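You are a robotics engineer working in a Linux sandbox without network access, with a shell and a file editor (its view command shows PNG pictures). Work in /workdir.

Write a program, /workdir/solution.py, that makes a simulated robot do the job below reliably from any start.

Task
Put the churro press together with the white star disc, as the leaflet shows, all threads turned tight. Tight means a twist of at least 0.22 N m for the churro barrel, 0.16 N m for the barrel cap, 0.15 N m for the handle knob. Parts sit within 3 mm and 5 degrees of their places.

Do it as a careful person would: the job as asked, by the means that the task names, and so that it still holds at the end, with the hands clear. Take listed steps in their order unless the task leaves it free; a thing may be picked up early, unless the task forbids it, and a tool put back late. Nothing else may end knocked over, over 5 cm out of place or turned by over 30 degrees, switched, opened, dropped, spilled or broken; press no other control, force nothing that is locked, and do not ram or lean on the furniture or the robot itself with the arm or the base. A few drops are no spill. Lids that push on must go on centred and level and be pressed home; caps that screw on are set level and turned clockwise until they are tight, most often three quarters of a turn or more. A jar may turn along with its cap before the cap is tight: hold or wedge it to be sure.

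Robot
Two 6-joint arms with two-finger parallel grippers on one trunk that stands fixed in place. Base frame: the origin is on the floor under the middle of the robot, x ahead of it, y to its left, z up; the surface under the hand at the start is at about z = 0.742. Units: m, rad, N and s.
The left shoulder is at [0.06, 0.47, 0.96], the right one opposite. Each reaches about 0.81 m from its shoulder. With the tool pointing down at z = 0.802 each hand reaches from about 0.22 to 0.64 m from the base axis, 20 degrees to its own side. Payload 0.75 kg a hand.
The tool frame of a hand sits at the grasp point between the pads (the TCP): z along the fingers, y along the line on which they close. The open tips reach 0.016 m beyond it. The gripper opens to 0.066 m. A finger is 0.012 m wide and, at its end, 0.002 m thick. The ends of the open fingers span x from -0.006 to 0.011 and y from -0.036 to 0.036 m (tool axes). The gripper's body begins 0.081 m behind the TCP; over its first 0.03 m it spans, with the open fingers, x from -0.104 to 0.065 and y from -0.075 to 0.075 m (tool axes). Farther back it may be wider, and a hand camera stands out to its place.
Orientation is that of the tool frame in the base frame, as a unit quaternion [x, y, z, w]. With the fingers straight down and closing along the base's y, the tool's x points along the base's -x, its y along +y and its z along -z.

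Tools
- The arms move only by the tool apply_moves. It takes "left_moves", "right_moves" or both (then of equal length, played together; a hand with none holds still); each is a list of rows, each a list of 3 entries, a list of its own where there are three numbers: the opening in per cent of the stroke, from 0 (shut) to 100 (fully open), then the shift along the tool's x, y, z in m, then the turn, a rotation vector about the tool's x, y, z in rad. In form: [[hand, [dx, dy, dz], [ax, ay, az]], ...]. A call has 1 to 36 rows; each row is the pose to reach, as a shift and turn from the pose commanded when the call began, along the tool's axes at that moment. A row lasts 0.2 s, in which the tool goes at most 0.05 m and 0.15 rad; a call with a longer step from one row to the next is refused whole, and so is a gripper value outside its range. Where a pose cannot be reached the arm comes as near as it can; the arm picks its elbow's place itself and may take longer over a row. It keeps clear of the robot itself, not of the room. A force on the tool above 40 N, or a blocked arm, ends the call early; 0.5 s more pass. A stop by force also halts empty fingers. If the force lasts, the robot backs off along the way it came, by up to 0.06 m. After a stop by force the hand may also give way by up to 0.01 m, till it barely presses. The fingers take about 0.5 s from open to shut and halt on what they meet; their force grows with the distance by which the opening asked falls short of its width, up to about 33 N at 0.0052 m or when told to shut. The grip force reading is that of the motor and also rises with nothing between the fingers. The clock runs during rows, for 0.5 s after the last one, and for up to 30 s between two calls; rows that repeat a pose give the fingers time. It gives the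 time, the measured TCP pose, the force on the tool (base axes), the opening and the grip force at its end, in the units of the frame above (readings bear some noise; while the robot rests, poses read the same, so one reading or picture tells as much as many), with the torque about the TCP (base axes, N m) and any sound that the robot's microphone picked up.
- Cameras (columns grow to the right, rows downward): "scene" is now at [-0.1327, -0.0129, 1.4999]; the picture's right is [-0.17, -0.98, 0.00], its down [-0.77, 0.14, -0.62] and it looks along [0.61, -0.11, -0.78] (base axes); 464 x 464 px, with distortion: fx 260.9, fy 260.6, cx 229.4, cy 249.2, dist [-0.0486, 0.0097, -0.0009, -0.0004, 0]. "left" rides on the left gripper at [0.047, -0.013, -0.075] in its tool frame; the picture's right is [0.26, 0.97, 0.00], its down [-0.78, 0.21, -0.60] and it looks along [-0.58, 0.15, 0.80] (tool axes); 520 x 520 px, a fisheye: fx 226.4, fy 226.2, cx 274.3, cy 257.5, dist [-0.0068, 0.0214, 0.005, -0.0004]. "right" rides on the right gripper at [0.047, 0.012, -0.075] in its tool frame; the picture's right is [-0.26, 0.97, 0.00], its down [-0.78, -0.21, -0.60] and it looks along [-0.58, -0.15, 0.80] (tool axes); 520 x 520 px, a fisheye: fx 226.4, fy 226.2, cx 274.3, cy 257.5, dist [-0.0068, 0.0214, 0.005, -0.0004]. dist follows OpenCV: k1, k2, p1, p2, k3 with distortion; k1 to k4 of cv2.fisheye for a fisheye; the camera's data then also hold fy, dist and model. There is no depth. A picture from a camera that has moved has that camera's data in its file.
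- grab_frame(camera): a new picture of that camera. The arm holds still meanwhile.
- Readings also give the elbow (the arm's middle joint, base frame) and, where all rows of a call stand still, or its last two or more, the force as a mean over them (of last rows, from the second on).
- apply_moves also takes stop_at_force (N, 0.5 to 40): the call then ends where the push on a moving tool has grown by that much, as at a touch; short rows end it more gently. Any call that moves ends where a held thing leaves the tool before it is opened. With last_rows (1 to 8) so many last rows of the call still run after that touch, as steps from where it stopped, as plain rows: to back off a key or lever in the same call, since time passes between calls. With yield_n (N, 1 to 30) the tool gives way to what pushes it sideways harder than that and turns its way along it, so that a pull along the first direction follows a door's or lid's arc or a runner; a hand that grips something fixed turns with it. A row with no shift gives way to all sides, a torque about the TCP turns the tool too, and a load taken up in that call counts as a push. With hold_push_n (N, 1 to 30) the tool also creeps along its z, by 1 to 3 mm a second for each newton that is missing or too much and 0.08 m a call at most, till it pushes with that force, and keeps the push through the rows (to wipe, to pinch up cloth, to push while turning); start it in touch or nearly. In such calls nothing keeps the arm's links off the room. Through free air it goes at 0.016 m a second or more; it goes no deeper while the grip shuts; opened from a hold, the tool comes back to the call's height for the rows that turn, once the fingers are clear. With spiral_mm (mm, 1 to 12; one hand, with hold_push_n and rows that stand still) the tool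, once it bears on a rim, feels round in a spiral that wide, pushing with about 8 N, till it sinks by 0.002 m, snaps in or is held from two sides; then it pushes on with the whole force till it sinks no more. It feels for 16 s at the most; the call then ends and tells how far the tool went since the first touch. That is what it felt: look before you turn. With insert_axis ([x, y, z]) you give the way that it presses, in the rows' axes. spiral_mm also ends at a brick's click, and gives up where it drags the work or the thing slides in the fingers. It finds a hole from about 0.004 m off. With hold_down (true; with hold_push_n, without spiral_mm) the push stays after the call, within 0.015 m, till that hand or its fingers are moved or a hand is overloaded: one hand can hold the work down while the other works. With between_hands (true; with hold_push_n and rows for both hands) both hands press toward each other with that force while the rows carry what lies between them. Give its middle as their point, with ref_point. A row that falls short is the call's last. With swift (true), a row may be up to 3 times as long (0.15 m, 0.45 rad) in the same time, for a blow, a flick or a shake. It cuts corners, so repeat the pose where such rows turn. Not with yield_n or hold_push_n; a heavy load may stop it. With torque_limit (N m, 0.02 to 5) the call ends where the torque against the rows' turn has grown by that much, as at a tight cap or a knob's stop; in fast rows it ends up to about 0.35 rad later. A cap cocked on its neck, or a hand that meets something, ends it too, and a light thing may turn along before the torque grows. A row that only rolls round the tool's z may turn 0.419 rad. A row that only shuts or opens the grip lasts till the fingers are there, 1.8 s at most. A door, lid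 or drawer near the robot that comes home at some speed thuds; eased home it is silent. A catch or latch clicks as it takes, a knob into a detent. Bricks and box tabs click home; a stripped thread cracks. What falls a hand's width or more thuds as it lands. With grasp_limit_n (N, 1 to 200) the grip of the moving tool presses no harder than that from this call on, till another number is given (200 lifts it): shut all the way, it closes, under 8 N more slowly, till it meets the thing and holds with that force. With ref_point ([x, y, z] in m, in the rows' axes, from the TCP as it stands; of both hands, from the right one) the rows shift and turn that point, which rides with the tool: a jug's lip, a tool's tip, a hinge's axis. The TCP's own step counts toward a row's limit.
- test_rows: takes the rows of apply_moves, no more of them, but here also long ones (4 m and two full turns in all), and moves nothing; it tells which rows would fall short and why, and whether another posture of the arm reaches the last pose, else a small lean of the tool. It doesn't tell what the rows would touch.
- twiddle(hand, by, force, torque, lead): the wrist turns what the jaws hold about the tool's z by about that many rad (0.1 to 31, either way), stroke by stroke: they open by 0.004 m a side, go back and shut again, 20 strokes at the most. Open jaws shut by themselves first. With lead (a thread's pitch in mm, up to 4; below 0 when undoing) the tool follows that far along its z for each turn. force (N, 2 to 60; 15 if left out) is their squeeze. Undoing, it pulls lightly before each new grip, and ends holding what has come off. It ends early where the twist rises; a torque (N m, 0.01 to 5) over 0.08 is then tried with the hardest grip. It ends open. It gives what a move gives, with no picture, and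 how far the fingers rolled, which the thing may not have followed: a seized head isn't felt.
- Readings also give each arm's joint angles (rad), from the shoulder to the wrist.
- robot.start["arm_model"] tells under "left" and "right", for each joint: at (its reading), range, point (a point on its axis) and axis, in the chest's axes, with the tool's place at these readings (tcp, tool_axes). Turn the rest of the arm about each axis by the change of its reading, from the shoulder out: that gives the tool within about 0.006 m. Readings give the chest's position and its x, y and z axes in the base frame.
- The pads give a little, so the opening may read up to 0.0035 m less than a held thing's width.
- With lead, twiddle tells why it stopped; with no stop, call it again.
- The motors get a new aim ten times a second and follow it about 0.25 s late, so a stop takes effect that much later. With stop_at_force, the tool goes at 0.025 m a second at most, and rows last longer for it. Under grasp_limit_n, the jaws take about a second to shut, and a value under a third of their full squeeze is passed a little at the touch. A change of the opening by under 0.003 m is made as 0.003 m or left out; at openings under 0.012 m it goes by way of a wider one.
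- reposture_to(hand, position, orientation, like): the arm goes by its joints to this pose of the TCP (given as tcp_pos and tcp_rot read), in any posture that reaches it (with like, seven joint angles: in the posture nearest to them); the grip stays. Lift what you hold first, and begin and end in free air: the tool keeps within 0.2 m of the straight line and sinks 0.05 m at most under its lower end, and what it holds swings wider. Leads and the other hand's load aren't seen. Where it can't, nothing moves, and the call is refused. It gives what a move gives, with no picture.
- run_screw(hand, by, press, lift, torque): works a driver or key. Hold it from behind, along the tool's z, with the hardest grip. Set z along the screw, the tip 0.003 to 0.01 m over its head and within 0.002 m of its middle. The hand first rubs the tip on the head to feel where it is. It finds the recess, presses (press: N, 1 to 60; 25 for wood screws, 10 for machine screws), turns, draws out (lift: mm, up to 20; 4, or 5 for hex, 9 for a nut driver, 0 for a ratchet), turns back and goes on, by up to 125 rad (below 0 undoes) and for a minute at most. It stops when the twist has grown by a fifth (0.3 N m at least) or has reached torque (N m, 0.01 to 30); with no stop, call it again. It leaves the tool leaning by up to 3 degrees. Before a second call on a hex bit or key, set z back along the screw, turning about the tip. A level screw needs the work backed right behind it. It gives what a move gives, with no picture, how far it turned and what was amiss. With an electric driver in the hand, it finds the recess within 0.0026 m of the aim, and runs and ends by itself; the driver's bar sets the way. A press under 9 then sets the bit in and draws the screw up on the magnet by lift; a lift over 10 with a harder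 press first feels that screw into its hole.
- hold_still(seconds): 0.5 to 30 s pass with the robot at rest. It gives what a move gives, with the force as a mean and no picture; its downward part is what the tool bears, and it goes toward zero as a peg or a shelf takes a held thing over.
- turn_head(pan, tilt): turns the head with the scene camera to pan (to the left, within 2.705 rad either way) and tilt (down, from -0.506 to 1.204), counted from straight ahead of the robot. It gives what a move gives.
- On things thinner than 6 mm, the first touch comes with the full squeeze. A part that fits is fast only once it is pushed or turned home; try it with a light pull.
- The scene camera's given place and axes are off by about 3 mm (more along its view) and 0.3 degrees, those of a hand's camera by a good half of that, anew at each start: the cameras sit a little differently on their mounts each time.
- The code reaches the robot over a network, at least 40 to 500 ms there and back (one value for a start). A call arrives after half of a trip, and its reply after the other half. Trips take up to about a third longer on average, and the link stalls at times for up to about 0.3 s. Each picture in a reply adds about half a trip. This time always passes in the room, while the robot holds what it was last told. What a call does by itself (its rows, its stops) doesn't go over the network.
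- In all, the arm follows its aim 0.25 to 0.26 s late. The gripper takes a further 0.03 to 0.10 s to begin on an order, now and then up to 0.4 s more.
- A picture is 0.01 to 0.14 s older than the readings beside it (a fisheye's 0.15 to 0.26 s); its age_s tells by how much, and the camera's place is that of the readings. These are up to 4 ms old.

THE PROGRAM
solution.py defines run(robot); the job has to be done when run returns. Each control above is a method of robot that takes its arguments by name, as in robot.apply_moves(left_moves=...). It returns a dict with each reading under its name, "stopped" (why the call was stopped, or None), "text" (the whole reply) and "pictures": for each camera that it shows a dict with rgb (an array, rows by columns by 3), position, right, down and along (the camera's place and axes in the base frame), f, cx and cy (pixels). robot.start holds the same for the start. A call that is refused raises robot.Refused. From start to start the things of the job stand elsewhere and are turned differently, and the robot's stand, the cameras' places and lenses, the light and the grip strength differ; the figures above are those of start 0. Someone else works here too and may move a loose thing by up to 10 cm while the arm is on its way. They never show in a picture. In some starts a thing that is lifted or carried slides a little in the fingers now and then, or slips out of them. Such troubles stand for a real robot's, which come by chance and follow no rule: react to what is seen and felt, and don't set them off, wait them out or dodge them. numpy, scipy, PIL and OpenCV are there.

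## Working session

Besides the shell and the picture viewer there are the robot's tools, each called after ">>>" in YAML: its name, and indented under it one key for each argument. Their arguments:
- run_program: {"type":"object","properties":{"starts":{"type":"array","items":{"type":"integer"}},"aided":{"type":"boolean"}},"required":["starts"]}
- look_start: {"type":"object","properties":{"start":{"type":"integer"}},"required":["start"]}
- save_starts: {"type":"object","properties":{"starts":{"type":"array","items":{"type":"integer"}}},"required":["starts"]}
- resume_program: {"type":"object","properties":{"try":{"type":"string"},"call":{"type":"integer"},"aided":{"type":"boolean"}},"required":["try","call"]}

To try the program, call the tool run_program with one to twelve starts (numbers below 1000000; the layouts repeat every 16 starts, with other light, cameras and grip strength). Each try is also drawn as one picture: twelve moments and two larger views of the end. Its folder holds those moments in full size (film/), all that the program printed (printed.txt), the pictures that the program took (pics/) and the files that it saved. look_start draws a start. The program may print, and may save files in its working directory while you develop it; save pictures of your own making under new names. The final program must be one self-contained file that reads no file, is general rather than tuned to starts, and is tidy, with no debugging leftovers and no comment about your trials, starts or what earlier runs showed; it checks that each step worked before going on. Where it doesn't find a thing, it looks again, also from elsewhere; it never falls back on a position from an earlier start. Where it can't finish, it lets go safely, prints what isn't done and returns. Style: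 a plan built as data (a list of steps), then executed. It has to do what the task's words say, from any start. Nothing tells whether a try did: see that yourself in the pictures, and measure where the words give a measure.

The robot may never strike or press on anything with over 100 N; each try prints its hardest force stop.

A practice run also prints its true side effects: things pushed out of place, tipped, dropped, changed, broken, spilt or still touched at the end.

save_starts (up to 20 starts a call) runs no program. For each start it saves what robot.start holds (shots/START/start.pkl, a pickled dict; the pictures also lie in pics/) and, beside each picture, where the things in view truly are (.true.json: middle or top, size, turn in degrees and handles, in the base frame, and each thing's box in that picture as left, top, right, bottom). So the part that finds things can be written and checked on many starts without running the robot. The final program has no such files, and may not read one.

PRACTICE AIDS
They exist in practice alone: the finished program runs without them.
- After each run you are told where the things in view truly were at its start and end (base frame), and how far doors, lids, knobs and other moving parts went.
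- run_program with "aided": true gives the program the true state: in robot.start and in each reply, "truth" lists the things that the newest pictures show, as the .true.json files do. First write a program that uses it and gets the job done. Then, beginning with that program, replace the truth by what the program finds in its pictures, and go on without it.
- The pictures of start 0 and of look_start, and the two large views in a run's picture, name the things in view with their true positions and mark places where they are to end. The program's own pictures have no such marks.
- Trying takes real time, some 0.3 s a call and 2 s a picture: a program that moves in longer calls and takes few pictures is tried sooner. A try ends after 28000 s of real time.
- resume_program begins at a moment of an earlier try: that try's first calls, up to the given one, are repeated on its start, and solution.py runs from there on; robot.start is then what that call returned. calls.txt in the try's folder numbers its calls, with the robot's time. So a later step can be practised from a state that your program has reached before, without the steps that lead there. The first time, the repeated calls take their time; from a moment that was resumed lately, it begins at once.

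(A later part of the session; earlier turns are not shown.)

```bash
cd /workdir; cat src/c_vision.py
```

```text
# ---------------------------------------------------------------- seeing

TABLE_HEIGHT = 0.742
TABLE_COLOUR = np.array([120.0, 155.0, 125.0])
SEEN = 0.42  # the share of an outline that has to lie on edges
CELL = 4 * MM
GRID = np.stack(np.meshgrid(np.arange(0.14, 0.95, CELL), np.arange(-0.6, 0.7, CELL), indexing="ij"), -1)
MOUNTS = {"left": nudged(np.eye(4), [0.04714, -0.01387, -0.07633, -0.54384, -0.41833, 1.26447]),
          "right": nudged(np.eye(4), [0.04647, 0.01221, -0.07487, -0.44804, -0.58298, 1.76])}
# A finger's outline as its camera sees it (tool axes, y counted from the pad). The first three edges are exact.
FINGER = MM * np.array([(-25.9, 6.87, -51.26), (-1.65, -0.03, 15.88), (8.3, 0.4, 17.27), (17.4, 22.15, -30.07),
                        (31, 27, -42), (34, 28, -56), (30, 28, -74), (-38, 7, -74)])


def plane(height):
    return np.dstack([GRID, np.full(GRID.shape[:2], height)])


def sample(image, pixels, smooth=cv2.INTER_LINEAR):
    """The image's values at an array of pixels, 0 outside it."""
    if not pixels.size:
        return np.zeros(pixels.shape[:-1] + image.shape[2:], image.dtype)
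    spots = pixels.astype(np.float32).reshape(len(pixels), -1, 2)
    return cv2.remap(image, spots, None, smooth).reshape(pixels.shape[:-1] + image.shape[2:])


class Picture:
    """One frame of a camera, with the place it was taken from and a map for each colour."""

    def __init__(self, camera, shot, eye, readings):
        self.camera, self.shot, self.eye, self.readings = camera, shot, eye, readings
        self.clear = np.ones(shot["rgb"].shape[:2], np.float32)
        self.rgb = self.maps = None

    def project(self, points, eye=None):
        x, y, z = np.moveaxis(carry(inverse(self.eye if eye is None else eye), points), -1, 0)
        k = self.shot["dist"]
        if self.shot["model"] == "fisheye":
            off = np.hypot(x, y) + 1e-12
            angle = np.arctan2(off, z)
            scale = angle * np.polyval([*k[3::-1], 1], angle ** 2) / off
            u, v = x * scale, y * scale
        else:
            x, y = np.clip([x, y] / np.maximum(z, 1e-3), -3, 3)
            square = x * x + y * y
            scale = np.polyval([k[4], k[1], k[0], 1], square)
            u = x * scale + 2 * k[2] * x * y + k[3] * (square + 2 * x * x)
            v = y * scale + 2 * k[3] * x * y + k[2] * (square + 2 * y * y)
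        return np.stack([self.shot["cx"] + self.shot["f"] * u, self.shot["cy"] + self.shot["fy"] * v], -1)

    def mask_hand(self, tool, opening):
        """Marks what the camera's own hand and the rim of its lens hide."""
        clear = np.zeros(self.clear.shape, np.uint8)
        cv2.circle(clear, (round(self.shot["cx"]), round(self.shot["cy"])), round(1.14 * self.shot["f"]), 1, -1)
        rail = MM * np.array([(22, -200, -70), (22, 200, -70), (22, 200, -120), (22, -200, -120)])
        for corners in [(FINGER + (0, opening / 2, 0)) * (1, way, 1) for way in (1, -1)] + [rail]:
            line = np.linspace(corners, np.roll(corners, -1, 0), 30, axis=1).reshape(-1, 3)
            cv2.fillPoly(clear, [self.project(carry(tool, line)).round().astype(np.int32)], 0)
        self.clear = cv2.erode(clear, np.ones((7, 7), np.uint8), borderValue=0).astype(np.float32)

    def shows(self, points):
        return sample(self.clear, self.project(points)) > 0.99

    def develop(self, table_colour):
        """Balances the colours on the table's green and sorts them."""
        self.rgb = (self.shot["rgb"] * (TABLE_COLOUR / table_colour)).astype(np.float32)
        smooth = cv2.GaussianBlur(self.rgb, (0, 0), 0.6) + 4
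        red, green, blue = np.moveaxis(smooth, -1, 0)
        total = red + green + blue
        warm, sallow, light = (red - green) / total, (green - blue) / total, total / TABLE_COLOUR.sum()
        grey = ramp(warm, -0.065, -0.02) * ramp(warm + sallow, 0.17, 0.1) * ramp(warm + sallow, -0.12, -0.06)
        table = ramp(warm, -0.025, -0.06) * ramp(sallow, -0.03, 0.01)
        near = [cv2.dilate(image, np.ones((5, 5), np.uint8)) for image in (table, ramp(warm, 0.03, 0.06))]
        grey *= ramp(warm, 0.045, 0.025) * (1 - near[0] * near[1])  # not where a warm colour blurs into the green
        maps = {"red": ramp(warm - 1.5 * abs(sallow), 0.02, 0.14),
                "blue": ramp(warm + sallow, 0, -0.15),
                "yellow": ramp(sallow - 0.5 * warm, 0.11, 0.19),
                "white": grey * ramp(light, 0.55, 0.85),
                "steel": grey,
                "dark": np.maximum(ramp(light, 0.75, 0.45) * ramp(abs(warm - 0.003), 0.09, 0.045),
                                   ramp(light, 0.5, 0.38) * ramp(abs(red - green), 40, 25)),
                "wood": ramp(warm, 0, 0.06) * ramp(sallow, 0.03, 0.07) * ramp(sallow, 0.28, 0.2),
                "green": table,
                "other": 1 - table,
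                "bright": grey * ramp(light, 0.8, 1.0),
                "black": grey * ramp(light, 0.8, 0.6),
                "glare": ramp(light, 1.15, 1.45) * (1 - table)}
        self.maps = {colour: image.astype(np.float32) for colour, image in maps.items()}

    def tint(self, paints, pixels):
        """How much each row of pixels has the colour given for that row."""
        values = np.zeros(pixels.shape[:-1])
        for paint in set(paints):
            values[paints == paint] = sample(self.maps[COLOURS[paint]], pixels[paints == paint])
        return values

    def outward(self, points, runs, sides):
        """The pixels of edge points and the edges' outward normals in the picture."""
        pixels = self.project(points)
        normals = unit(self.project(points + 1e-4 * runs) - pixels)[:, ::-1] * (1, -1)
        way = np.sign(((self.project(points + 1e-4 * sides) - pixels) * normals).sum(1))
        return pixels, normals * way[:, None]

    def edges(self, pixels, normals, paints, plain, spans):
        """How far along each normal the best edge lies, and whether there is one within its span.

        An edge has to lead out of the given colour, unless it is marked plain: then any step will do."""
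        steps = np.arange(-np.ceil(spans.max()) - 3, np.ceil(spans.max()) + 3.1, 0.5)
        lines = pixels[:, None] + steps[:, None] * normals[:, None]
        beside = (normals[:, ::-1] * (1, -1))[:, None]
        colours = sum(sample(self.rgb, lines + k * beside, cv2.INTER_CUBIC) for k in (-1, 0, 1)) / 3
        sharp = 2 * norm(ndimage.gaussian_filter1d(colours, 1.2, axis=1, order=1))
        tint = self.tint(paints, lines)
        glossy = np.maximum(tint, 0.65 * sample(self.maps["glare"], lines))
        leaves = np.where(plain[:, None], 1, np.maximum(*(np.roll(t, 4, 1) - np.roll(t, -4, 1) for t in (tint, glossy))))
        mirrors = (paints == COLOURS.index("steel")) & (spans < 4)
        leaves[mirrors] = 0.45 + 0.3 * leaves[mirrors]
        peaks = (sharp >= np.roll(sharp, 1, 1)) & (sharp > np.roll(sharp, -1, 1)) & (sharp > 5)
        within = (abs(steps) <= spans[:, None]) & (sample(self.clear, lines) > 0.99)
        merit = (peaks & within) * ramp(leaves, 0.3, 0.7) * np.minimum(sharp, 40)
        merit *= np.exp(-0.7 * (steps / spans[:, None]) ** 2)
        rows, best = np.arange(len(pixels)), merit.argmax(1)
        before, peak, after = (sharp[rows, np.clip(best + k, 0, len(steps) - 1)] for k in (-1, 0, 1))
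        between = np.clip(0.5 * (before - after) / np.minimum(before - 2 * peak + after, -1e-6), -1, 1)
        return steps[best] + 0.5 * between, merit[rows, best] > 0


@dataclass
class Outline:
    """The edge points of one thing that a picture should show."""
    points: np.ndarray
    pixels: np.ndarray
    normals: np.ndarray
    paints: np.ndarray
    plain: np.ndarray           # which of them have their own colour behind them
    motion: np.ndarray = None   # how their pixels move with the filter's state
    blur: np.ndarray = None     # how many pixels from its edge each may lie


class World:
    """A Kalman filter over the errors of the arms and cameras, the table's height and the poses of the parts.

    Each part's pose is kept relative to what bears it: the table, a hand or another part."""

    PLAY = np.array([0.6 * MM] * 3 + [0.25 * DEG] * 3)

    def __init__(self):
        doubts = {"table": [12 * MM], "scene": [4 * MM] * 3 + [0.35 * DEG] * 3}
        for side in SIDES:
            doubts[side, "offset"] = [0.025, 0.025, 0.03, 0.05, 0.045, 0.045]
            doubts[side, "sag"] = [0, 0.002, 0.002, 0, 0.004, 0]
            doubts[side, "play"] = self.PLAY
            doubts[side, "mount"] = [2 * MM] * 3 + [0.15 * DEG] * 3
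        doubts.update({name: np.zeros(6) for name in KINDS})
        ends = np.cumsum([len(doubt) for doubt in doubts.values()])
        self.at = {key: np.arange(end - len(doubts[key]), end) for key, end in zip(doubts, ends)}
        self.state = np.zeros(ends[-1])
        self.doubt = np.diag(np.concatenate(list(doubts.values())) ** 2)
        self.bearer, self.placed = {}, {}
        self.readings, self.joints, self.opening = {}, {}, {}
        self.table_colour = {}
        self.bare = GRID[50:115:3, 110:230:3].reshape(-1, 2)
        self.clutter = np.zeros((0, 3))
        self.missing = set()

    # ---- what is believed

    def height(self):
        return self.pose("table")[2, 3]

    def bend(self, side, q, state=None):
        """By how much the joints truly stand beyond their readings."""
        state = self.state if state is None else state
        return state[self.at[side, "offset"]] + state[self.at[side, "sag"]] * (burden(q) - (0, 7, 3, 0, 0, 0))

    def tool(self, side, q, state=None):
        state = self.state if state is None else state
        return nudged(links(side, q + self.bend(side, q, state))[2], state[self.at[side, "play"]])

    def postures(self, side, tool):
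        """The joint readings at which the tool truly has a pose."""
        found = postures(side, nudged(tool, -self.state[self.at[side, "play"]]))
        return [q - self.bend(side, q - self.bend(side, q)) for q in found]

    def pose(self, name, state=None):
        state = self.state if state is None else state
        if name == "table":
            return shift(z=TABLE_HEIGHT + state[self.at[name][0]])
        if name in SIDES:
            return self.tool(name, self.joints[name], state)
        return self.pose(self.bearer[name], state) @ nudged(self.placed[name], state[self.at[name]])

    def relative(self, name, frame):
        return inverse(self.pose(frame)) @ self.pose(name)

    def entries(self, name):
        """The entries of the state on which a pose depends."""
        if name in SIDES:
            return [i for key in ("offset", "sag", "play") for i in self.at[name, key]]
        return list(self.at[name]) + (self.entries(self.bearer[name]) if name in KINDS else [])

    def root(self, name):
        return self.root(self.bearer[name]) if name in KINDS else name

    def borne(self, name):
        """All that rests on a thing, however indirectly."""
        return [each for part, bearer in self.bearer.items() if bearer == name for each in [part] + self.borne(part)]

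    def put(self, name, bearer, pose):
        """Takes a part to be at that pose of the base frame, borne by that thing."""
        self.bearer[name], self.placed[name] = bearer, inverse(self.pose(bearer)) @ pose
        self.state[self.at[name]] = self.doubt[self.at[name]] = self.doubt[:, self.at[name]] = 0
        self.missing.discard(name)

    def loosen(self, name, shifts, turns, pivot=None):
        """Allows that a part has moved by about so much along and about its bearer's axes."""
        lever = np.eye(6)
        if pivot is not None:
            lever[:3, 3:] = np.cross(self.placed[name][:3, 3] - pivot, np.eye(3))
        self.doubt[np.ix_(self.at[name], self.at[name])] += lever @ np.diag(np.r_[shifts, turns] ** 2) @ lever.T

    def let_slide(self, name, by):
        """Allows that a part has slid on the table."""
        spins = KINDS[name].symmetry or abs(self.pose(name)[2, 2]) < 0.9
        self.loosen(name, (by, by, 0), (0, 0, min(by / 0.06, 0.2) if spins else 0))

    def unsettle(self, name, by):
        """Allows that a part has moved by about so much, in the ways that its bearer leaves free."""
        if self.bearer[name] == "table":
            self.let_slide(name, by)
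        elif self.bearer[name] in SIDES:
            self.loosen(name, (by, by / 10, by), (5 * by, 25 * by, 5 * by), (0, 0, 10 * MM))
        else:
            self.loosen(name, (by / 4, by / 4, by), (6 * by, 6 * by, 30 * by * bool(KINDS[name].symmetry)))

    def lay(self, name, pose, within):
        self.put(name, "table", pose)
        self.loosen(name, (0, 0, 0.15 * MM), (0.1 * DEG, 0.1 * DEG, 0))
        self.let_slide(name, within)

    def ground(self, spots, margin=0.0):
        """The height of the table, or of the board, at some spots."""
        if "board" not in self.bearer:
            return self.height()
        board = self.pose("board")
        beyond = (abs((spots[..., :2] - board[:2, 3]) @ board[:2, :2]) - BOARD_HALF).max(-1)
        return self.height() + BOARD_HEIGHT * (beyond < margin)

    def present(self):
        return [name for name in self.bearer if name not in self.missing]

    # ---- what a camera should see

    def eye(self, camera, shot, state):
        if camera in SIDES:
            return self.pose(camera, state) @ nudged(MOUNTS[camera], state[self.at[camera, "mount"]])
        given = shift(*shot["position"])
        given[:3, :3] = Rotation.from_matrix(np.c_[shot["right"], shot["down"], shot["along"]]).as_matrix()
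        return given @ nudged(np.eye(4), state[self.at["scene"]])

    def picture(self, camera, shot):
        picture = Picture(camera, shot, self.eye(camera, shot, self.state), self.readings)
        self.mask(picture)
        bare = np.c_[self.bare, np.full(len(self.bare), self.height())]
        bare = bare[picture.shows(bare)]
        bare = bare[spread(picture.project(bare), 8)]
        hidden = self.strike(picture.eye[:3, 3], bare, {name: self.pose(name) for name in self.present()})[0] < 1.1
        colours = sample(cv2.blur(shot["rgb"], (3, 3)), picture.project(bare[~hidden])).astype(float) + 1
        green = (colours[:, 1] ** 2 > 1.25 * colours[:, 0] * colours[:, 2]) & (colours[:, 1] > 40)
        if green.sum() > 20:
            self.table_colour[camera] = np.median(colours[green], axis=0)
        picture.develop(self.table_colour.get(camera, TABLE_COLOUR))
        return picture

    def mask(self, picture):
        """Marks where the robot hides the view."""
        if picture.camera in SIDES:
            picture.mask_hand(self.pose(picture.camera), self.opening[picture.camera])
        for side in set(SIDES) - {picture.camera}:
            centres, radii = self.balls(side, self.joints[side], self.opening[side])
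            sight = unit(centres - picture.eye[:3, 3])
            first = unit(np.cross(sight, (0.3, 0.5, 0.8)))
            angle = np.arange(12)[:, None, None] * np.pi / 6
            rims = centres + 1.15 * radii[:, None] * (np.cos(angle) * first + np.sin(angle) * np.cross(sight, first))
            for rim in picture.project(rims).swapaxes(0, 1)[sight @ picture.eye[:3, 2] > 0.2]:
                cv2.fillConvexPoly(picture.clear, rim.round().astype(np.int32), 0)

    def balls(self, side, q, opening):
        """The centres and radii of balls that fill an arm, the fingers first."""
        elbow, wrist, tool = links(side, q + self.bend(side, q))
        hand = hand_balls(side, opening)
        forearm = wrist[:3, 3] + np.linspace(0.1, 1, 10)[:, None] * (elbow[:3, 3] - wrist[:3, 3])
        centres = carry(nudged(tool, self.state[self.at[side, "play"]]), hand[:, :3])
        return np.vstack([centres, forearm]), np.r_[hand[:, 3], np.full(10, 38 * MM)]

    def strike(self, eye, points, poses):
        """How far along the rays through the points the first of the parts is met, and its paint."""
        depth, paint = np.full(len(points), np.inf), np.full(len(points), -1)
        for name, pose in poses.items():
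            hit, colour = KINDS[name].shape.strike(pose, eye, points)
            depth, paint = np.minimum(depth, hit), np.where(hit < depth, colour, paint)
        return depth, paint

    def outline(self, picture, name, poses):
        eye = picture.eye[:3, 3]
        points, runs, sides, paints, creases = KINDS[name].shape.contour(poses[name], eye)
        pixels, normals = picture.outward(points, runs, sides)
        keep = spread(np.c_[pixels, 2 * normals, 3 * creases], 2.5 if picture.camera in SIDES else 1.5)
        keep = keep[picture.shows(points[keep])]
        depth, behind = self.strike(eye, points[keep] + 0.15 * MM * sides[keep], poses)
        pale = [COLOURS.index("white"), COLOURS.index("steel")]
        plain = creases[keep] | (behind == paints[keep]) | (np.isin(behind, pale) & np.isin(paints[keep], pale))
        seen = depth > 0.997
        keep = keep[seen]
        return Outline(points[keep], pixels[keep], normals[keep], paints[keep], plain[seen])

    def finger_outline(self, picture, tool):
        edges = [(corners[k] + part * (corners[k + 1] - corners[k]), unit(corners[k + 1] - corners[k]), side)
                 for corners in ((FINGER + (0, self.opening[picture.camera] / 2, 0)) * (1, way, 1) for way in (1, -1))
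                 for k, side, parts in ((0, (-1, 0, 0), np.linspace(0, 0.96, 30)),
                                        (1, (0, 0, 1), np.linspace(0.25, 0.75, 8)),
                                        (2, (1, 0, 0.3), np.linspace(0.1, 1, 30))) for part in parts]
        points, runs, sides = np.array(edges, float).swapaxes(0, 1) @ tool[:3, :3].T
        points = points + tool[:3, 3]
        return Outline(points, *picture.outward(points, runs, sides),
                       np.full(len(edges), COLOURS.index("other")), np.zeros(len(edges), bool))

    # ---- learning from a picture

    def tracer(self, picture, names):
        """A function that gives, for any state, the named outlines (a side stands for its fingers)."""
        camera = picture.camera
        entries = self.entries(camera) + list(self.at[camera, "mount"]) if camera in SIDES else self.at["scene"]
        eye_slope = slope(lambda x: self.eye(camera, picture.shot, x), self.state, entries)
        slopes = {name: slope(lambda x: self.pose(name, x), self.state, self.entries(name)) for name in names}

        def trace(state):
            picture.eye = self.eye(camera, picture.shot, state)
            poses = {name: self.pose(name, state) for name in self.present()}
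            for name in names:
                pose = self.pose(name, state)
                line = self.finger_outline(picture, pose) if name in SIDES else self.outline(picture, name, poses)
                if len(line.points) >= 10:
                    steep = np.dstack([picture.project(line.points + 1e-5 * axis) - line.pixels for axis in np.eye(3)]) / 1e-5
                    own, eye = (np.dstack([steep, np.cross((line.points - frame[:3, 3])[:, None], steep)])
                                for frame in (pose, picture.eye))
                    line.motion = own @ slopes[name] - eye @ eye_slope
                    line.blur = np.hypot(1, KINDS.get(name, Kind).rough * norm(steep).mean(1))
                    yield name, line

        return trace

    def guess(self, picture, names):
        """Draws states from the belief and gives the one that best puts the parts on their colours."""
        trace, state, random = self.tracer(picture, names), self.state, np.random.default_rng(0)
        sizes, axes = np.linalg.eigh(self.doubt)
        for width in (1.3, 0.6, 0.3, 0.15):
            draws = (random.normal(size=(800, len(state))) * width * np.sqrt(abs(sizes))) @ axes.T
            draws[0], merits = 0, np.zeros(len(draws))
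            for _, line in trace(state):
                some = random.permutation(np.flatnonzero(~line.plain))[:40]
                pixels, normals = line.pixels[some, None] + draws @ line.motion[some].swapaxes(1, 2), line.normals[some, None]
                merits += (picture.tint(line.paints[some], pixels - 2 * normals)
                           - 0.7 * picture.tint(line.paints[some], pixels + (2 + 3 * width) * normals)).sum(0)
            state = state + draws[merits.argmax()]
        return state

    def fit(self, picture, names, start=None):
        """Fits the named outlines to the edges. Gives the state, its doubt, and the share of each that lies on edges."""
        trace, state = self.tracer(picture, names), self.state if start is None else start
        for narrowing in (1, 0.8, 0.55, 0.35, 0.2, 0.1, 0, 0) if start is None else (0.3, 0.3, 0.2, 0.1, 0, 0):
            information, pull, support = np.zeros_like(self.doubt), np.zeros_like(state), {}
            for name, line in trace(state):
                rows, blur = (line.motion * line.normals[:, :, None]).sum(1), line.blur
                spans = 1.9 * blur + narrowing * np.minimum(2.5 * np.sqrt(abs(((rows @ self.doubt) * rows).sum(1))), 26)
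                offs, found = picture.edges(line.pixels, line.normals, line.paints, line.plain, spans)
                found &= ~line.plain | (spans < 4 * blur)
                weights = found / ((spans / 5) ** 2 + offs ** 2) / (1 + found.sum() / 25)
                weights /= 1 if picture.camera in SIDES else 6
                swell = weights @ rows / (weights.sum() + 16 / blur.mean() ** 2)  # blur may widen a whole outline
                weighted = (rows - swell) * weights[:, None]
                information += weighted.T @ rows
                pull += weighted.T @ (offs + rows @ (state - self.state))
                flanks = line.pixels[:, None] + np.array([[-2.5], [2.5]]) * (blur[:, None] * line.normals)[:, None]
                counts = np.where(line.plain | (picture.tint(line.paints, flanks).min(1) > 0.6), 0.3, 1)
                support[name] = float((found & (abs(offs) < blur)) @ counts / counts.sum())
            doubt = np.linalg.solve(np.eye(len(state)) + self.doubt @ information, self.doubt)
            state = self.state + doubt @ pull
        return state, (doubt + doubt.T) / 2, support

    def accept(self, picture, state, doubt):
        self.state, self.doubt = state, doubt
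        picture.eye = self.eye(picture.camera, picture.shot, state)

    def learn_mount(self, picture):
        """Finds how a hand's camera sits from where its fingers appear."""
        picture.clear[:] = 1
        state, doubt, support = self.fit(picture, [picture.camera])
        good = support[picture.camera] > SEEN
        self.accept(picture, *((state, doubt) if good else (self.state, self.doubt)))
        self.mask(picture)

    def learn(self, picture, names=None):
        """Updates the belief from a picture, leaving out parts that are not as believed. Gives their support."""
        names = [name for name in names or self.bearer if name in self.bearer and name not in self.missing]
        for name in names:
            self.unsettle(name, (0.6 if self.bearer[name] in SIDES else 0.15) * MM)
        state, doubt, support = self.fit(picture, names)
        unsure = [name for name in support if support[name] < 0.7]
        if unsure:
            trial = copy.copy(self)
            trial.doubt = self.doubt.copy()
            for name in unsure:
                trial.unsettle(name, 5 * MM)
            start, _, freer = max(trial.fit(picture, names), trial.fit(picture, names, trial.guess(picture, names)),
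                                  key=lambda each: sum(each[2].values()))
            moved = [name for name in unsure if freer.get(name, 0) > max(support[name] + 0.15, 0.55)]
            for name in moved:
                self.unsettle(name, 5 * MM)
            if moved:
                state, doubt, support = self.fit(picture, names, start)
        if min(support.values(), default=1) < SEEN:
            state, doubt, _ = self.fit(picture, [name for name in support if support[name] >= SEEN], state)
        self.accept(picture, state, doubt)
        return support

    def read(self, reply):
        """Takes the readings. The farther an arm has moved, the more of what was seen of its play is forgotten."""
        self.readings = {key: value for key, value in reply.items() if key.startswith(SIDES)}
        for side in SIDES:
            q, at = np.delete(reply[side + "_joint angles"], 2), self.at[side, "play"]
            reach = slope(lambda x: links(side, x)[2], q, range(6))[:3]
            q += np.linalg.pinv(reach, 0.05) @ (reply[side + "_tcp_pos"] - links(side, q)[2][:3, 3])  # read more finely
            kept = np.exp(-np.sqrt(max(abs(q - self.joints.get(side, q)).sum() - 0.002, 0)) / 2)
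            self.joints[side], self.opening[side] = q, reply[side + "_opening"]
            self.state[at] *= kept
            self.doubt[at] *= kept
            self.doubt[:, at] *= kept
            self.doubt[at, at] += (1 - kept ** 2) * self.PLAY ** 2


def hand_balls(side, opening):
    """Rows (x, y, z, radius) of balls that fill a hand, in its tool frame."""
    finger = FINGER_BALLS + (0, opening / 2, 0, 0)
    return np.vstack([finger, finger * (1, -1, 1, 1), BODY_BALLS * (1, -1 if side == "left" else 1, 1, 1)])


FINGER_BALLS = MM * np.array(
    [(x, 1.5, 14.5, 2) for x in (-3, 2, 7)] + [(x, 3, 9, 3.5) for x in (-3, 2, 7)]
    + [(x, 5.5, 1, 5.5) for x in (-3, 6)] + [(x, 9, -9, 8) for x in (-5, 7)]
    + [(x, 13, -22, 11) for x in (-8, 8)] + [(x, 16, -38, 12) for x in (-14, 0, 15)]
    + [(x, 17, -57, 14) for x in (-18, 0, 18)])
BODY_BALLS = MM * np.array(
    [(x, y, -85, 20) for x in (-23, 7) for y in (-62, -37, -12, 12, 37, 62)] + [(34, 12, -86, 13), (53, 12, -82, 16)]
    + [(x, y, z, 17) for x, z in ((-103, -110), (-80, -120), (-55, -123)) for y in (-10, 10)]
    + [(-5, 0, -120, 38), (0, 0, -150, 42), (0, 0, -180, 38), (0, 0, -203, 36)])
```

```bash
cd /workdir; cat src/cs_search.py; cat dev/sv.py; cat dev/lib.py; cat dev/ed.py
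```

```text
# ---------------------------------------------------------------- searching

LIKELY = 0.3  # the merit from which a part counts as found
SEARCH_ORDER = ("board", "ribbon disc", "foot", "cap", "handle", "ring", "star disc", "plunger", "barrel", "knob")


class Survey:
    """What several pictures of the table show together."""

    def __init__(self, world, pictures):
        self.world, self.pictures = world, pictures

    def votes(self, colour, points):
        """For each point, in how many pictures it has that colour, and how many show it."""
        pixels = [picture.project(points) for picture in self.pictures]
        return (sum(sample(picture.maps[colour] * picture.clear, at) for picture, at in zip(self.pictures, pixels)),
                sum(sample(picture.clear, at) for picture, at in zip(self.pictures, pixels)))

    def floor(self, name, spots):
        """The height at which a part would lie at some spots."""
        world = self.world
        if name == "board" or "board" not in world.bearer:
            return world.height()
        pedestals = carry(world.pose("board"), PEDESTALS)
        raised = norm(spots[..., None, :] - pedestals[:, :2]).min(-1) < 30 * MM
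        return np.where(raised, pedestals[0, 2], world.ground(spots))

    def guesses(self, name, tilt):
        """The poses in which a part, lying at that lean, would best cover a patch of its colour."""
        kind = KINDS[name]
        rest = kind.resting(tilt)
        skin = carry(rest, kind.shape.skin)
        level = skin[norm(skin[:, :2]) > 0.8 * norm(skin[:, :2]).max(), 2].mean()
        coloured, shown = self.votes(kind.colour, plane(self.floor(name, GRID) + level))
        share = coloured / (shown + 0.3)
        if kind.colour == "black":
            blobs, _ = ndimage.label(share > 0.7)
            share[ndimage.binary_dilation((blobs > 0) & (np.bincount(blobs.ravel())[blobs] > 90), iterations=3)] = 0
        angles, half, scores = np.arange(0, kind.period(tilt) or 0.1, 10 * DEG), int(kind.shape.reach / CELL) + 6, []
        for angle in angles:
            patch = np.zeros((2 * half + 1, 2 * half + 1), bool)
            patch[tuple(half + np.round(carry(turn("z", angle), skin)[:, :2] / CELL).astype(int).T)] = True
            patch = ndimage.binary_fill_holes(ndimage.binary_closing(patch))
            halo = ndimage.binary_dilation(patch, iterations=3) & ~patch
            scores.append(cv2.filter2D(share, -1, patch / patch.sum() - halo / halo.sum()))
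        best, poses = np.max(scores, axis=0), []
        least = max(0.4 * best.max(), 0.1)
        while best.max() > least and len(poses) < 5:
            cell = np.unravel_index(best.argmax(), best.shape)
            spot, angle = GRID[cell], angles[np.argmax([score[cell] for score in scores])]
            poses.append(shift(*spot, self.floor(name, spot)) @ turn("z", angle) @ rest)
            best[norm(GRID - spot) < 40 * MM] = 0
        return poses + [spun(kind, pose, np.pi) for pose in poses if kind.period(tilt) > np.pi]

    def merits(self, name, pose, slides):
        """How well the pictures show a part at a pose, for each of some slides from it."""
        world, kind = self.world, KINDS[name]
        poses = {other: world.pose(other) for other in world.present()}
        poses.update({name: pose}, **{other: pose @ world.relative(other, name) for other in world.borne(name)})
        body = carry(pose, kind.shape.hull)
        views = sorted((picture for picture in self.pictures if picture.shows(body).mean() > 0.5),
                       key=lambda picture: norm(picture.eye[:3, 3] - body.mean(0)))[:5]
        on_board = carry(pose, kind.shape.points)[:, 2].min() > world.height() + 5 * MM
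        sums, count = np.zeros((4, len(slides))), 0
        for picture in views:
            line = world.outline(picture, name, poses)
            points, normals = line.points[~line.plain], line.normals[~line.plain]
            pixels, colour = picture.project(points + slides[:, None]), picture.maps[kind.colour]
            inner, outer, around = (pixels + margin * normals for margin in (-1.8, 1.3, 4))
            edge = sample(colour, inner) - sample(colour, outer)
            if kind.colour == "bright":
                edge = 0.4 * edge + 0.7 * ramp(norm(sample(picture.rgb, inner) - sample(picture.rgb, outer)), 8, 50)
            sums += [edge.sum(1), sample(colour, around).sum(1),
                     sample(picture.maps["green"] + on_board * picture.maps["wood"], around).sum(1),
                     sample(colour, picture.project(body + slides[:, None])).mean(1) * len(points)]
            count += len(points)
        edged, spilt, apart, filled = sums / max(count, 20)
        edged *= 1 if len(views) >= min(len(self.pictures), 2) else 0.5
        return edged * ramp(spilt, 0.6, 0.1) * ramp(apart, 0.1, 0.45) * ramp(filled, 0.1, 0.35)

    def refine(self, name, pose):
        """Moves a guess to where it fits best. Gives its merit and pose."""
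        kind = KINDS[name]
        for step in (3.5 * MM, 1.5 * MM, 0.7 * MM):
            slides = step * np.array([(x, y, 0) for x in range(-4, 5) for y in range(-4, 5)])
            turns = np.array([-1, 0, 1]) * 1.5 * step / kind.shape.reach if kind.period(lean(pose)) else [0]
            tried = [(self.merits(name, spun(kind, pose, angle), slides), angle) for angle in turns]
            merits, angle = max(tried, key=lambda each: each[0].max())
            pose = shift(*slides[merits.argmax()]) @ spun(kind, pose, angle)
            if merits.max() < LIKELY / 2:
                break
        return merits.max(), pose

    def taken(self, name, pose):
        """Whether another part is already where this one would be."""
        world, middle = self.world, carry(pose, KINDS[name].shape.middle)[:2]
        for other in set(world.present()) - {name, "board", *world.borne(name)}:
            rim = cv2.convexHull(carry(world.pose(other), KINDS[other].shape.hull)[:, :2].astype(np.float32))
            if name != "board" and cv2.pointPolygonTest(rim, tuple(middle), True) > -5 * MM:
                return True
        return False

    def find(self, names, rests=slice(None)):
        """Looks all over the table for those of these parts whose places are not known."""
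        self.found = []
        for name in (name for name in names if name not in self.world.present()):
            kind = KINDS[name]
            found = [(*self.refine(name, pose), tilt) for tilt in kind.rests[rests]
                     for pose in self.guesses(name, tilt) if not self.taken(name, pose)]
            self.found += [(m, p, name) for m, p, t in found if not self.taken(name, p)]
            found = [(merit * (1.35 if tilt == kind.rests[0] else 1), pose) for merit, pose, tilt in found
                     if merit > LIKELY and not self.taken(name, pose)]
            if found:
                self.world.lay(name, max(found, key=lambda each: each[0])[1], (3 if len(self.pictures) > 1 else 10) * MM)

    def study(self):
        """Learns from all pictures in turn. Gives how well they support each part that they should show."""
        now, shares = self.world.readings, {}
        for picture in self.pictures:
            self.world.read(picture.readings)
            for name, share in self.world.learn(picture).items():
                shares.setdefault(name, []).append(share)
        self.world.read(now)
        return {name: np.quantile(each, 0.6) for name, each in shares.items()}

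    def orient(self, name):
        """Turns the barrel end for end if the pictures show the band of its flange near the other end."""
        world, pose = self.world, self.world.pose(name)
        other = pose @ shift(z=KINDS[name].shape.height) @ turn("x", np.pi)
        angle, height = np.meshgrid(np.arange(0, 6.28, 0.15), np.linspace(*FLANGE, 7), indexing="ij")
        outward = np.dstack([np.cos(angle), np.sin(angle), 0 * angle])

        def banding(way):
            points, total = carry(way, 26.5 * MM * outward + height[..., None] * UP), 0
            for picture in self.pictures:
                sight = picture.eye[:3, 3] - points
                facing = (unit(sight) * (outward @ way[:3, :3].T)).sum(-1) > 0.5
                rows = (facing & picture.shows(points)).all(1)
                total += norm(np.diff(sample(picture.rgb, picture.project(points[rows])), 2, axis=1)).sum()
            return total

        self.ratio = banding(pose) / banding(other)
        if banding(other) > banding(pose):
            world.lay(name, spun(KINDS[name], pose, np.pi) if abs(pose[2, 2]) < 0.5 else other, 2 * MM)

    def chart(self):
        """Finds where the table is bare, and how tall the things may be that are no parts of the job."""
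        world = self.world
        bare = ndimage.binary_opening(self.votes("green", plane(world.height()))[0] > 0.9, iterations=2)
        labels, _ = ndimage.label(bare)
        bare = labels == 1 + np.bincount(labels.ravel(), minlength=2)[1:].argmax()
        parts = np.zeros(bare.shape, bool)
        for name in world.present():
            if world.root(name) == "table":
                parts |= covered(carry(world.pose(name), KINDS[name].shape.skin)[:, :2])
        table = covered(GRID[bare])
        parts = ndimage.binary_dilation(parts, iterations=3)
        world.bare = GRID[bare | (parts & table)]
        spots = GRID[ndimage.binary_opening(table & ~bare & ~parts, iterations=2)]
        layers = [np.zeros((0, 3))]
        for height in world.height() + np.arange(0, 0.3, 0.01):
            layers.append(np.c_[spots, np.full(len(spots), height)])
            spots = spots[self.votes("green", layers[-1])[0] < 0.9]
        world.clutter = thinned(np.vstack(layers), 8 * MM)


def spun(kind, pose, angle):
    """A part's pose, turned about the upright through its middle."""
    middle = carry(pose, kind.shape.middle)
    return shift(*middle) @ turn("z", angle) @ shift(*-middle) @ pose


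def covered(spots):
    """The cells of the grid within the hull of some spots."""
    cells = np.round((spots - GRID[0, 0]) / CELL).astype(np.int32)[:, ::-1]
    return cv2.fillConvexPoly(np.zeros(GRID.shape[:2], np.uint8), cv2.convexHull(cells), 1) > 0
from lib import *
def survey(d,verbose=True):
    S=pickle.load(open(d+'/shots.pkl','rb'))[:9]
    if len(S)<9: return
    w=World(); pics=[]; T=S[-1]['truth']; t0=time.time(); out=[]
    def err(n,pose): return norm((carry(pose,KINDS[n].shape.middle)-T[TN[n]]['centre'])[:2])*1e3
    def axis(n,pose): return pose[:3,2]@tpose(n,T[TN[n]],0)[:3,2]
    def report(sv):
        for n in dict.fromkeys(f[2] for f in sv.found):
            ok=[m for m,p,k in sv.found if k==n and err(n,p)<20 and axis(n,p)>.9]; fl=[m for m,p,k in sv.found if k==n and err(n,p)<20 and axis(n,p)<.9]; bad=[m for m,p,k in sv.found if k==n and err(n,p)>=20]
            b=max([(m,carry(p,KINDS[n].shape.middle)) for m,p,k in sv.found if k==n and err(n,p)>=20 and m>.35],default=None,key=lambda x:x[0])
            out.append(f"{n[:4]}:{max(ok,default=0)*100:.0f}/{max(fl,default=0)*100:.0f}/{max(bad,default=0)*100:.0f}"+('' if b is None else '@'+min(T,key=lambda k:norm((b[1]-T[k]['centre'])[:2])).split()[-1][:4]))
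    for s in S:
        o=pickle.loads(zlib.decompress(s['world']))
        w.read({k:v for x in SIDES for k,v in ((x+'_joint angles',np.insert(o['joints'][x],2,0)),(x+'_tcp_pos',links(x,o['joints'][x])[2][:3,3]),(x+'_opening',o['opening'][x]))})
        p=w.picture(s['camera'],dict(s['shot'],rgb=cv2.imdecode(s['png'],1))); pics.append(p)
        if p.camera!='scene': w.learn_mount(p)
    sv=Survey(w,pics[:1]); sv.find(SEARCH_ORDER[:5],slice(1))
    sv=Survey(w,pics); sv.study(); sv.study(); sv.find(SEARCH_ORDER); report(sv); out.append('| '+' '.join(f'{v*100:.0f}' for v in sv.study().values())); sv.orient('barrel'); out.append('fl%.1f'%sv.ratio); sv.chart()
    out.append('e%.0f'%err('foot',w.pose('foot')))
    bad=[n for n in KINDS if n not in w.present() or err(n,w.pose(n))>14 or axis(n,w.pose(n))<.9]
    print(d[-7:],' '.join(out),'BAD' if bad else '',*bad,'h%.0f'%((w.height()-T['disc board']['foot_top_z'][0])*1e3),round(time.time()-t0),flush=True)
    pickle.dump(w.__dict__,open(f'/workdir/dev/w/{d.split("start")[1]}.pkl','wb'))
    return w,pics,T
if __name__=='__main__':
    os.makedirs('w',exist_ok=True)
    from multiprocessing import Pool
    def f(d): survey(d)
    Pool(2).map(f,[d for a in sys.argv[1:] for d in sorted(glob.glob(f'/workdir/runs/{a}*'))],1)
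import glob,pickle,json,sys,os,time
os.environ['OMP_NUM_THREADS']='1'; os.environ['OPENBLAS_NUM_THREADS']='1'
for f in sorted(glob.glob('/workdir/src/*.py')): exec(compile(open(f).read(),f,'exec'))
np.set_printoptions(suppress=True,linewidth=200,precision=3)
from cam import sheet
TN={'board':'disc board','ribbon disc':'ribbon disc','star disc':'star disc','ring':'sealing ring','foot':'churro press foot','barrel':'churro barrel','plunger':'plunger','cap':'barrel cap','handle':'cross handle','knob':'handle knob'}
def overlay(w,pic,S=2):
    im=cv2.resize(pic.shot['rgb'],None,fx=S,fy=S,interpolation=cv2.INTER_CUBIC); im[cv2.resize(pic.clear,None,fx=S,fy=S)<.5]//=2
    poses={n:w.pose(n) for n in w.bearer if n not in w.missing}
    for n in poses:
        o=w.outline(pic,n,poses)
        if len(o.points)<1: continue
        st=np.array([((pic.project(o.points+1e-5*ax)-o.pixels)*o.normals).sum(1) for ax in np.eye(3)]).T/1e-5; bl=np.hypot(1,KINDS[n].rough*norm(st))
        offs,found=pic.edges(o.pixels,o.normals,o.paints,o.plain,1.9*bl)
        for u,p,ok,f in zip(o.pixels,o.plain,found&(abs(offs)<bl),found): cv2.circle(im,tuple(((u+.5)*S-.5).round().astype(int)),0 if S<2 else 1 if S<5 else 2,(0,255,255) if ok else (255,255,0) if f else (255,0,255),-1)
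    return im
def truth(s):
    T={}
    for c in ['scene','left','right']:
        for t in json.load(open(f'/workdir/shots/{s}/pics/000_{c}.true.json'))['things']: T[t['name']]=t
    return T
def errs(w,T): return {n:((carry(w.pose(n),KINDS[n].shape.middle)-T[TN[n]]['centre'])*1e3).round(1).tolist() for n in w.bearer if TN[n] in T}
def setstate(w,st):
    for s in SIDES: w.joints[s]=np.delete(st[s+'_joint angles'],2); w.opening[s]=st[s+'_opening']
def tpose(n,t,floor):
    k=KINDS[n]; yaw=t['yaw']*DEG
    if n=='board': yaw+=np.pi/2
    R=turn('z',yaw)@turn('y',t['tilt']*DEG); return shift(*t['centre'])@R@shift(*-k.shape.middle)
def tworld(s):
    w=World(); w.read(pickle.load(open(f'/workdir/shots/{s}/start.pkl','rb'))); T=truth(s); h=T['disc board']['foot_top_z'][0]; w.state[0]=h-TABLE_HEIGHT
    for n in KINDS:
        if TN[n] in T: w.lay(n,tpose(n,T[TN[n]],h),.001)
    w.bare=GRID[(GRID[...,0]>.22)&(GRID[...,0]<.62)&(GRID[...,1]>-.3)&(GRID[...,1]<.3)]
    return w
import zlib
def rundir(r): return sorted(glob.glob(f'/workdir/runs/{r}*'))[0]
def shots(r): return {s['n']:s for s in pickle.load(open(rundir(r)+'/shots.pkl','rb'))}
def load(r,s):
    w=World(); w.__dict__.update(pickle.loads(zlib.decompress(s['world'])))
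    return w,w.picture(s['camera'],dict(s['shot'],rgb=cv2.imdecode(s['png'],1)))
def log(*a): print(*a)
U=np.array([1e3]*3+[1/DEG]*3)
class Fake:
    def __getattr__(s,k): raise AttributeError(k)
def marked(r,m):
    a,b,c=pickle.loads(zlib.decompress(pickle.load(open(rundir(r)+'/marks.pkl','rb'))[m][1])); w=World(); w.__dict__.update(b); return w
def sub(f,a,b):
    import glob
    f=glob.glob('/workdir/src/'+f+'_*')[0] if len(f)<=2 else f
    s=open(f).read(); assert s.count(a)==1,(f,s.count(a),a); open(f,'w').write(s.replace(a,b))
def cut(f,a,b,new):
    import glob
    f=glob.glob('/workdir/src/'+f+'_*')[0]; s=open(f).read(); assert s.count(a)==1,(s.count(a),a); i=s.index(a); j=s.index(b,i) if b else len(s); open(f,'w').write(s[:i]+new+s[j:])
```

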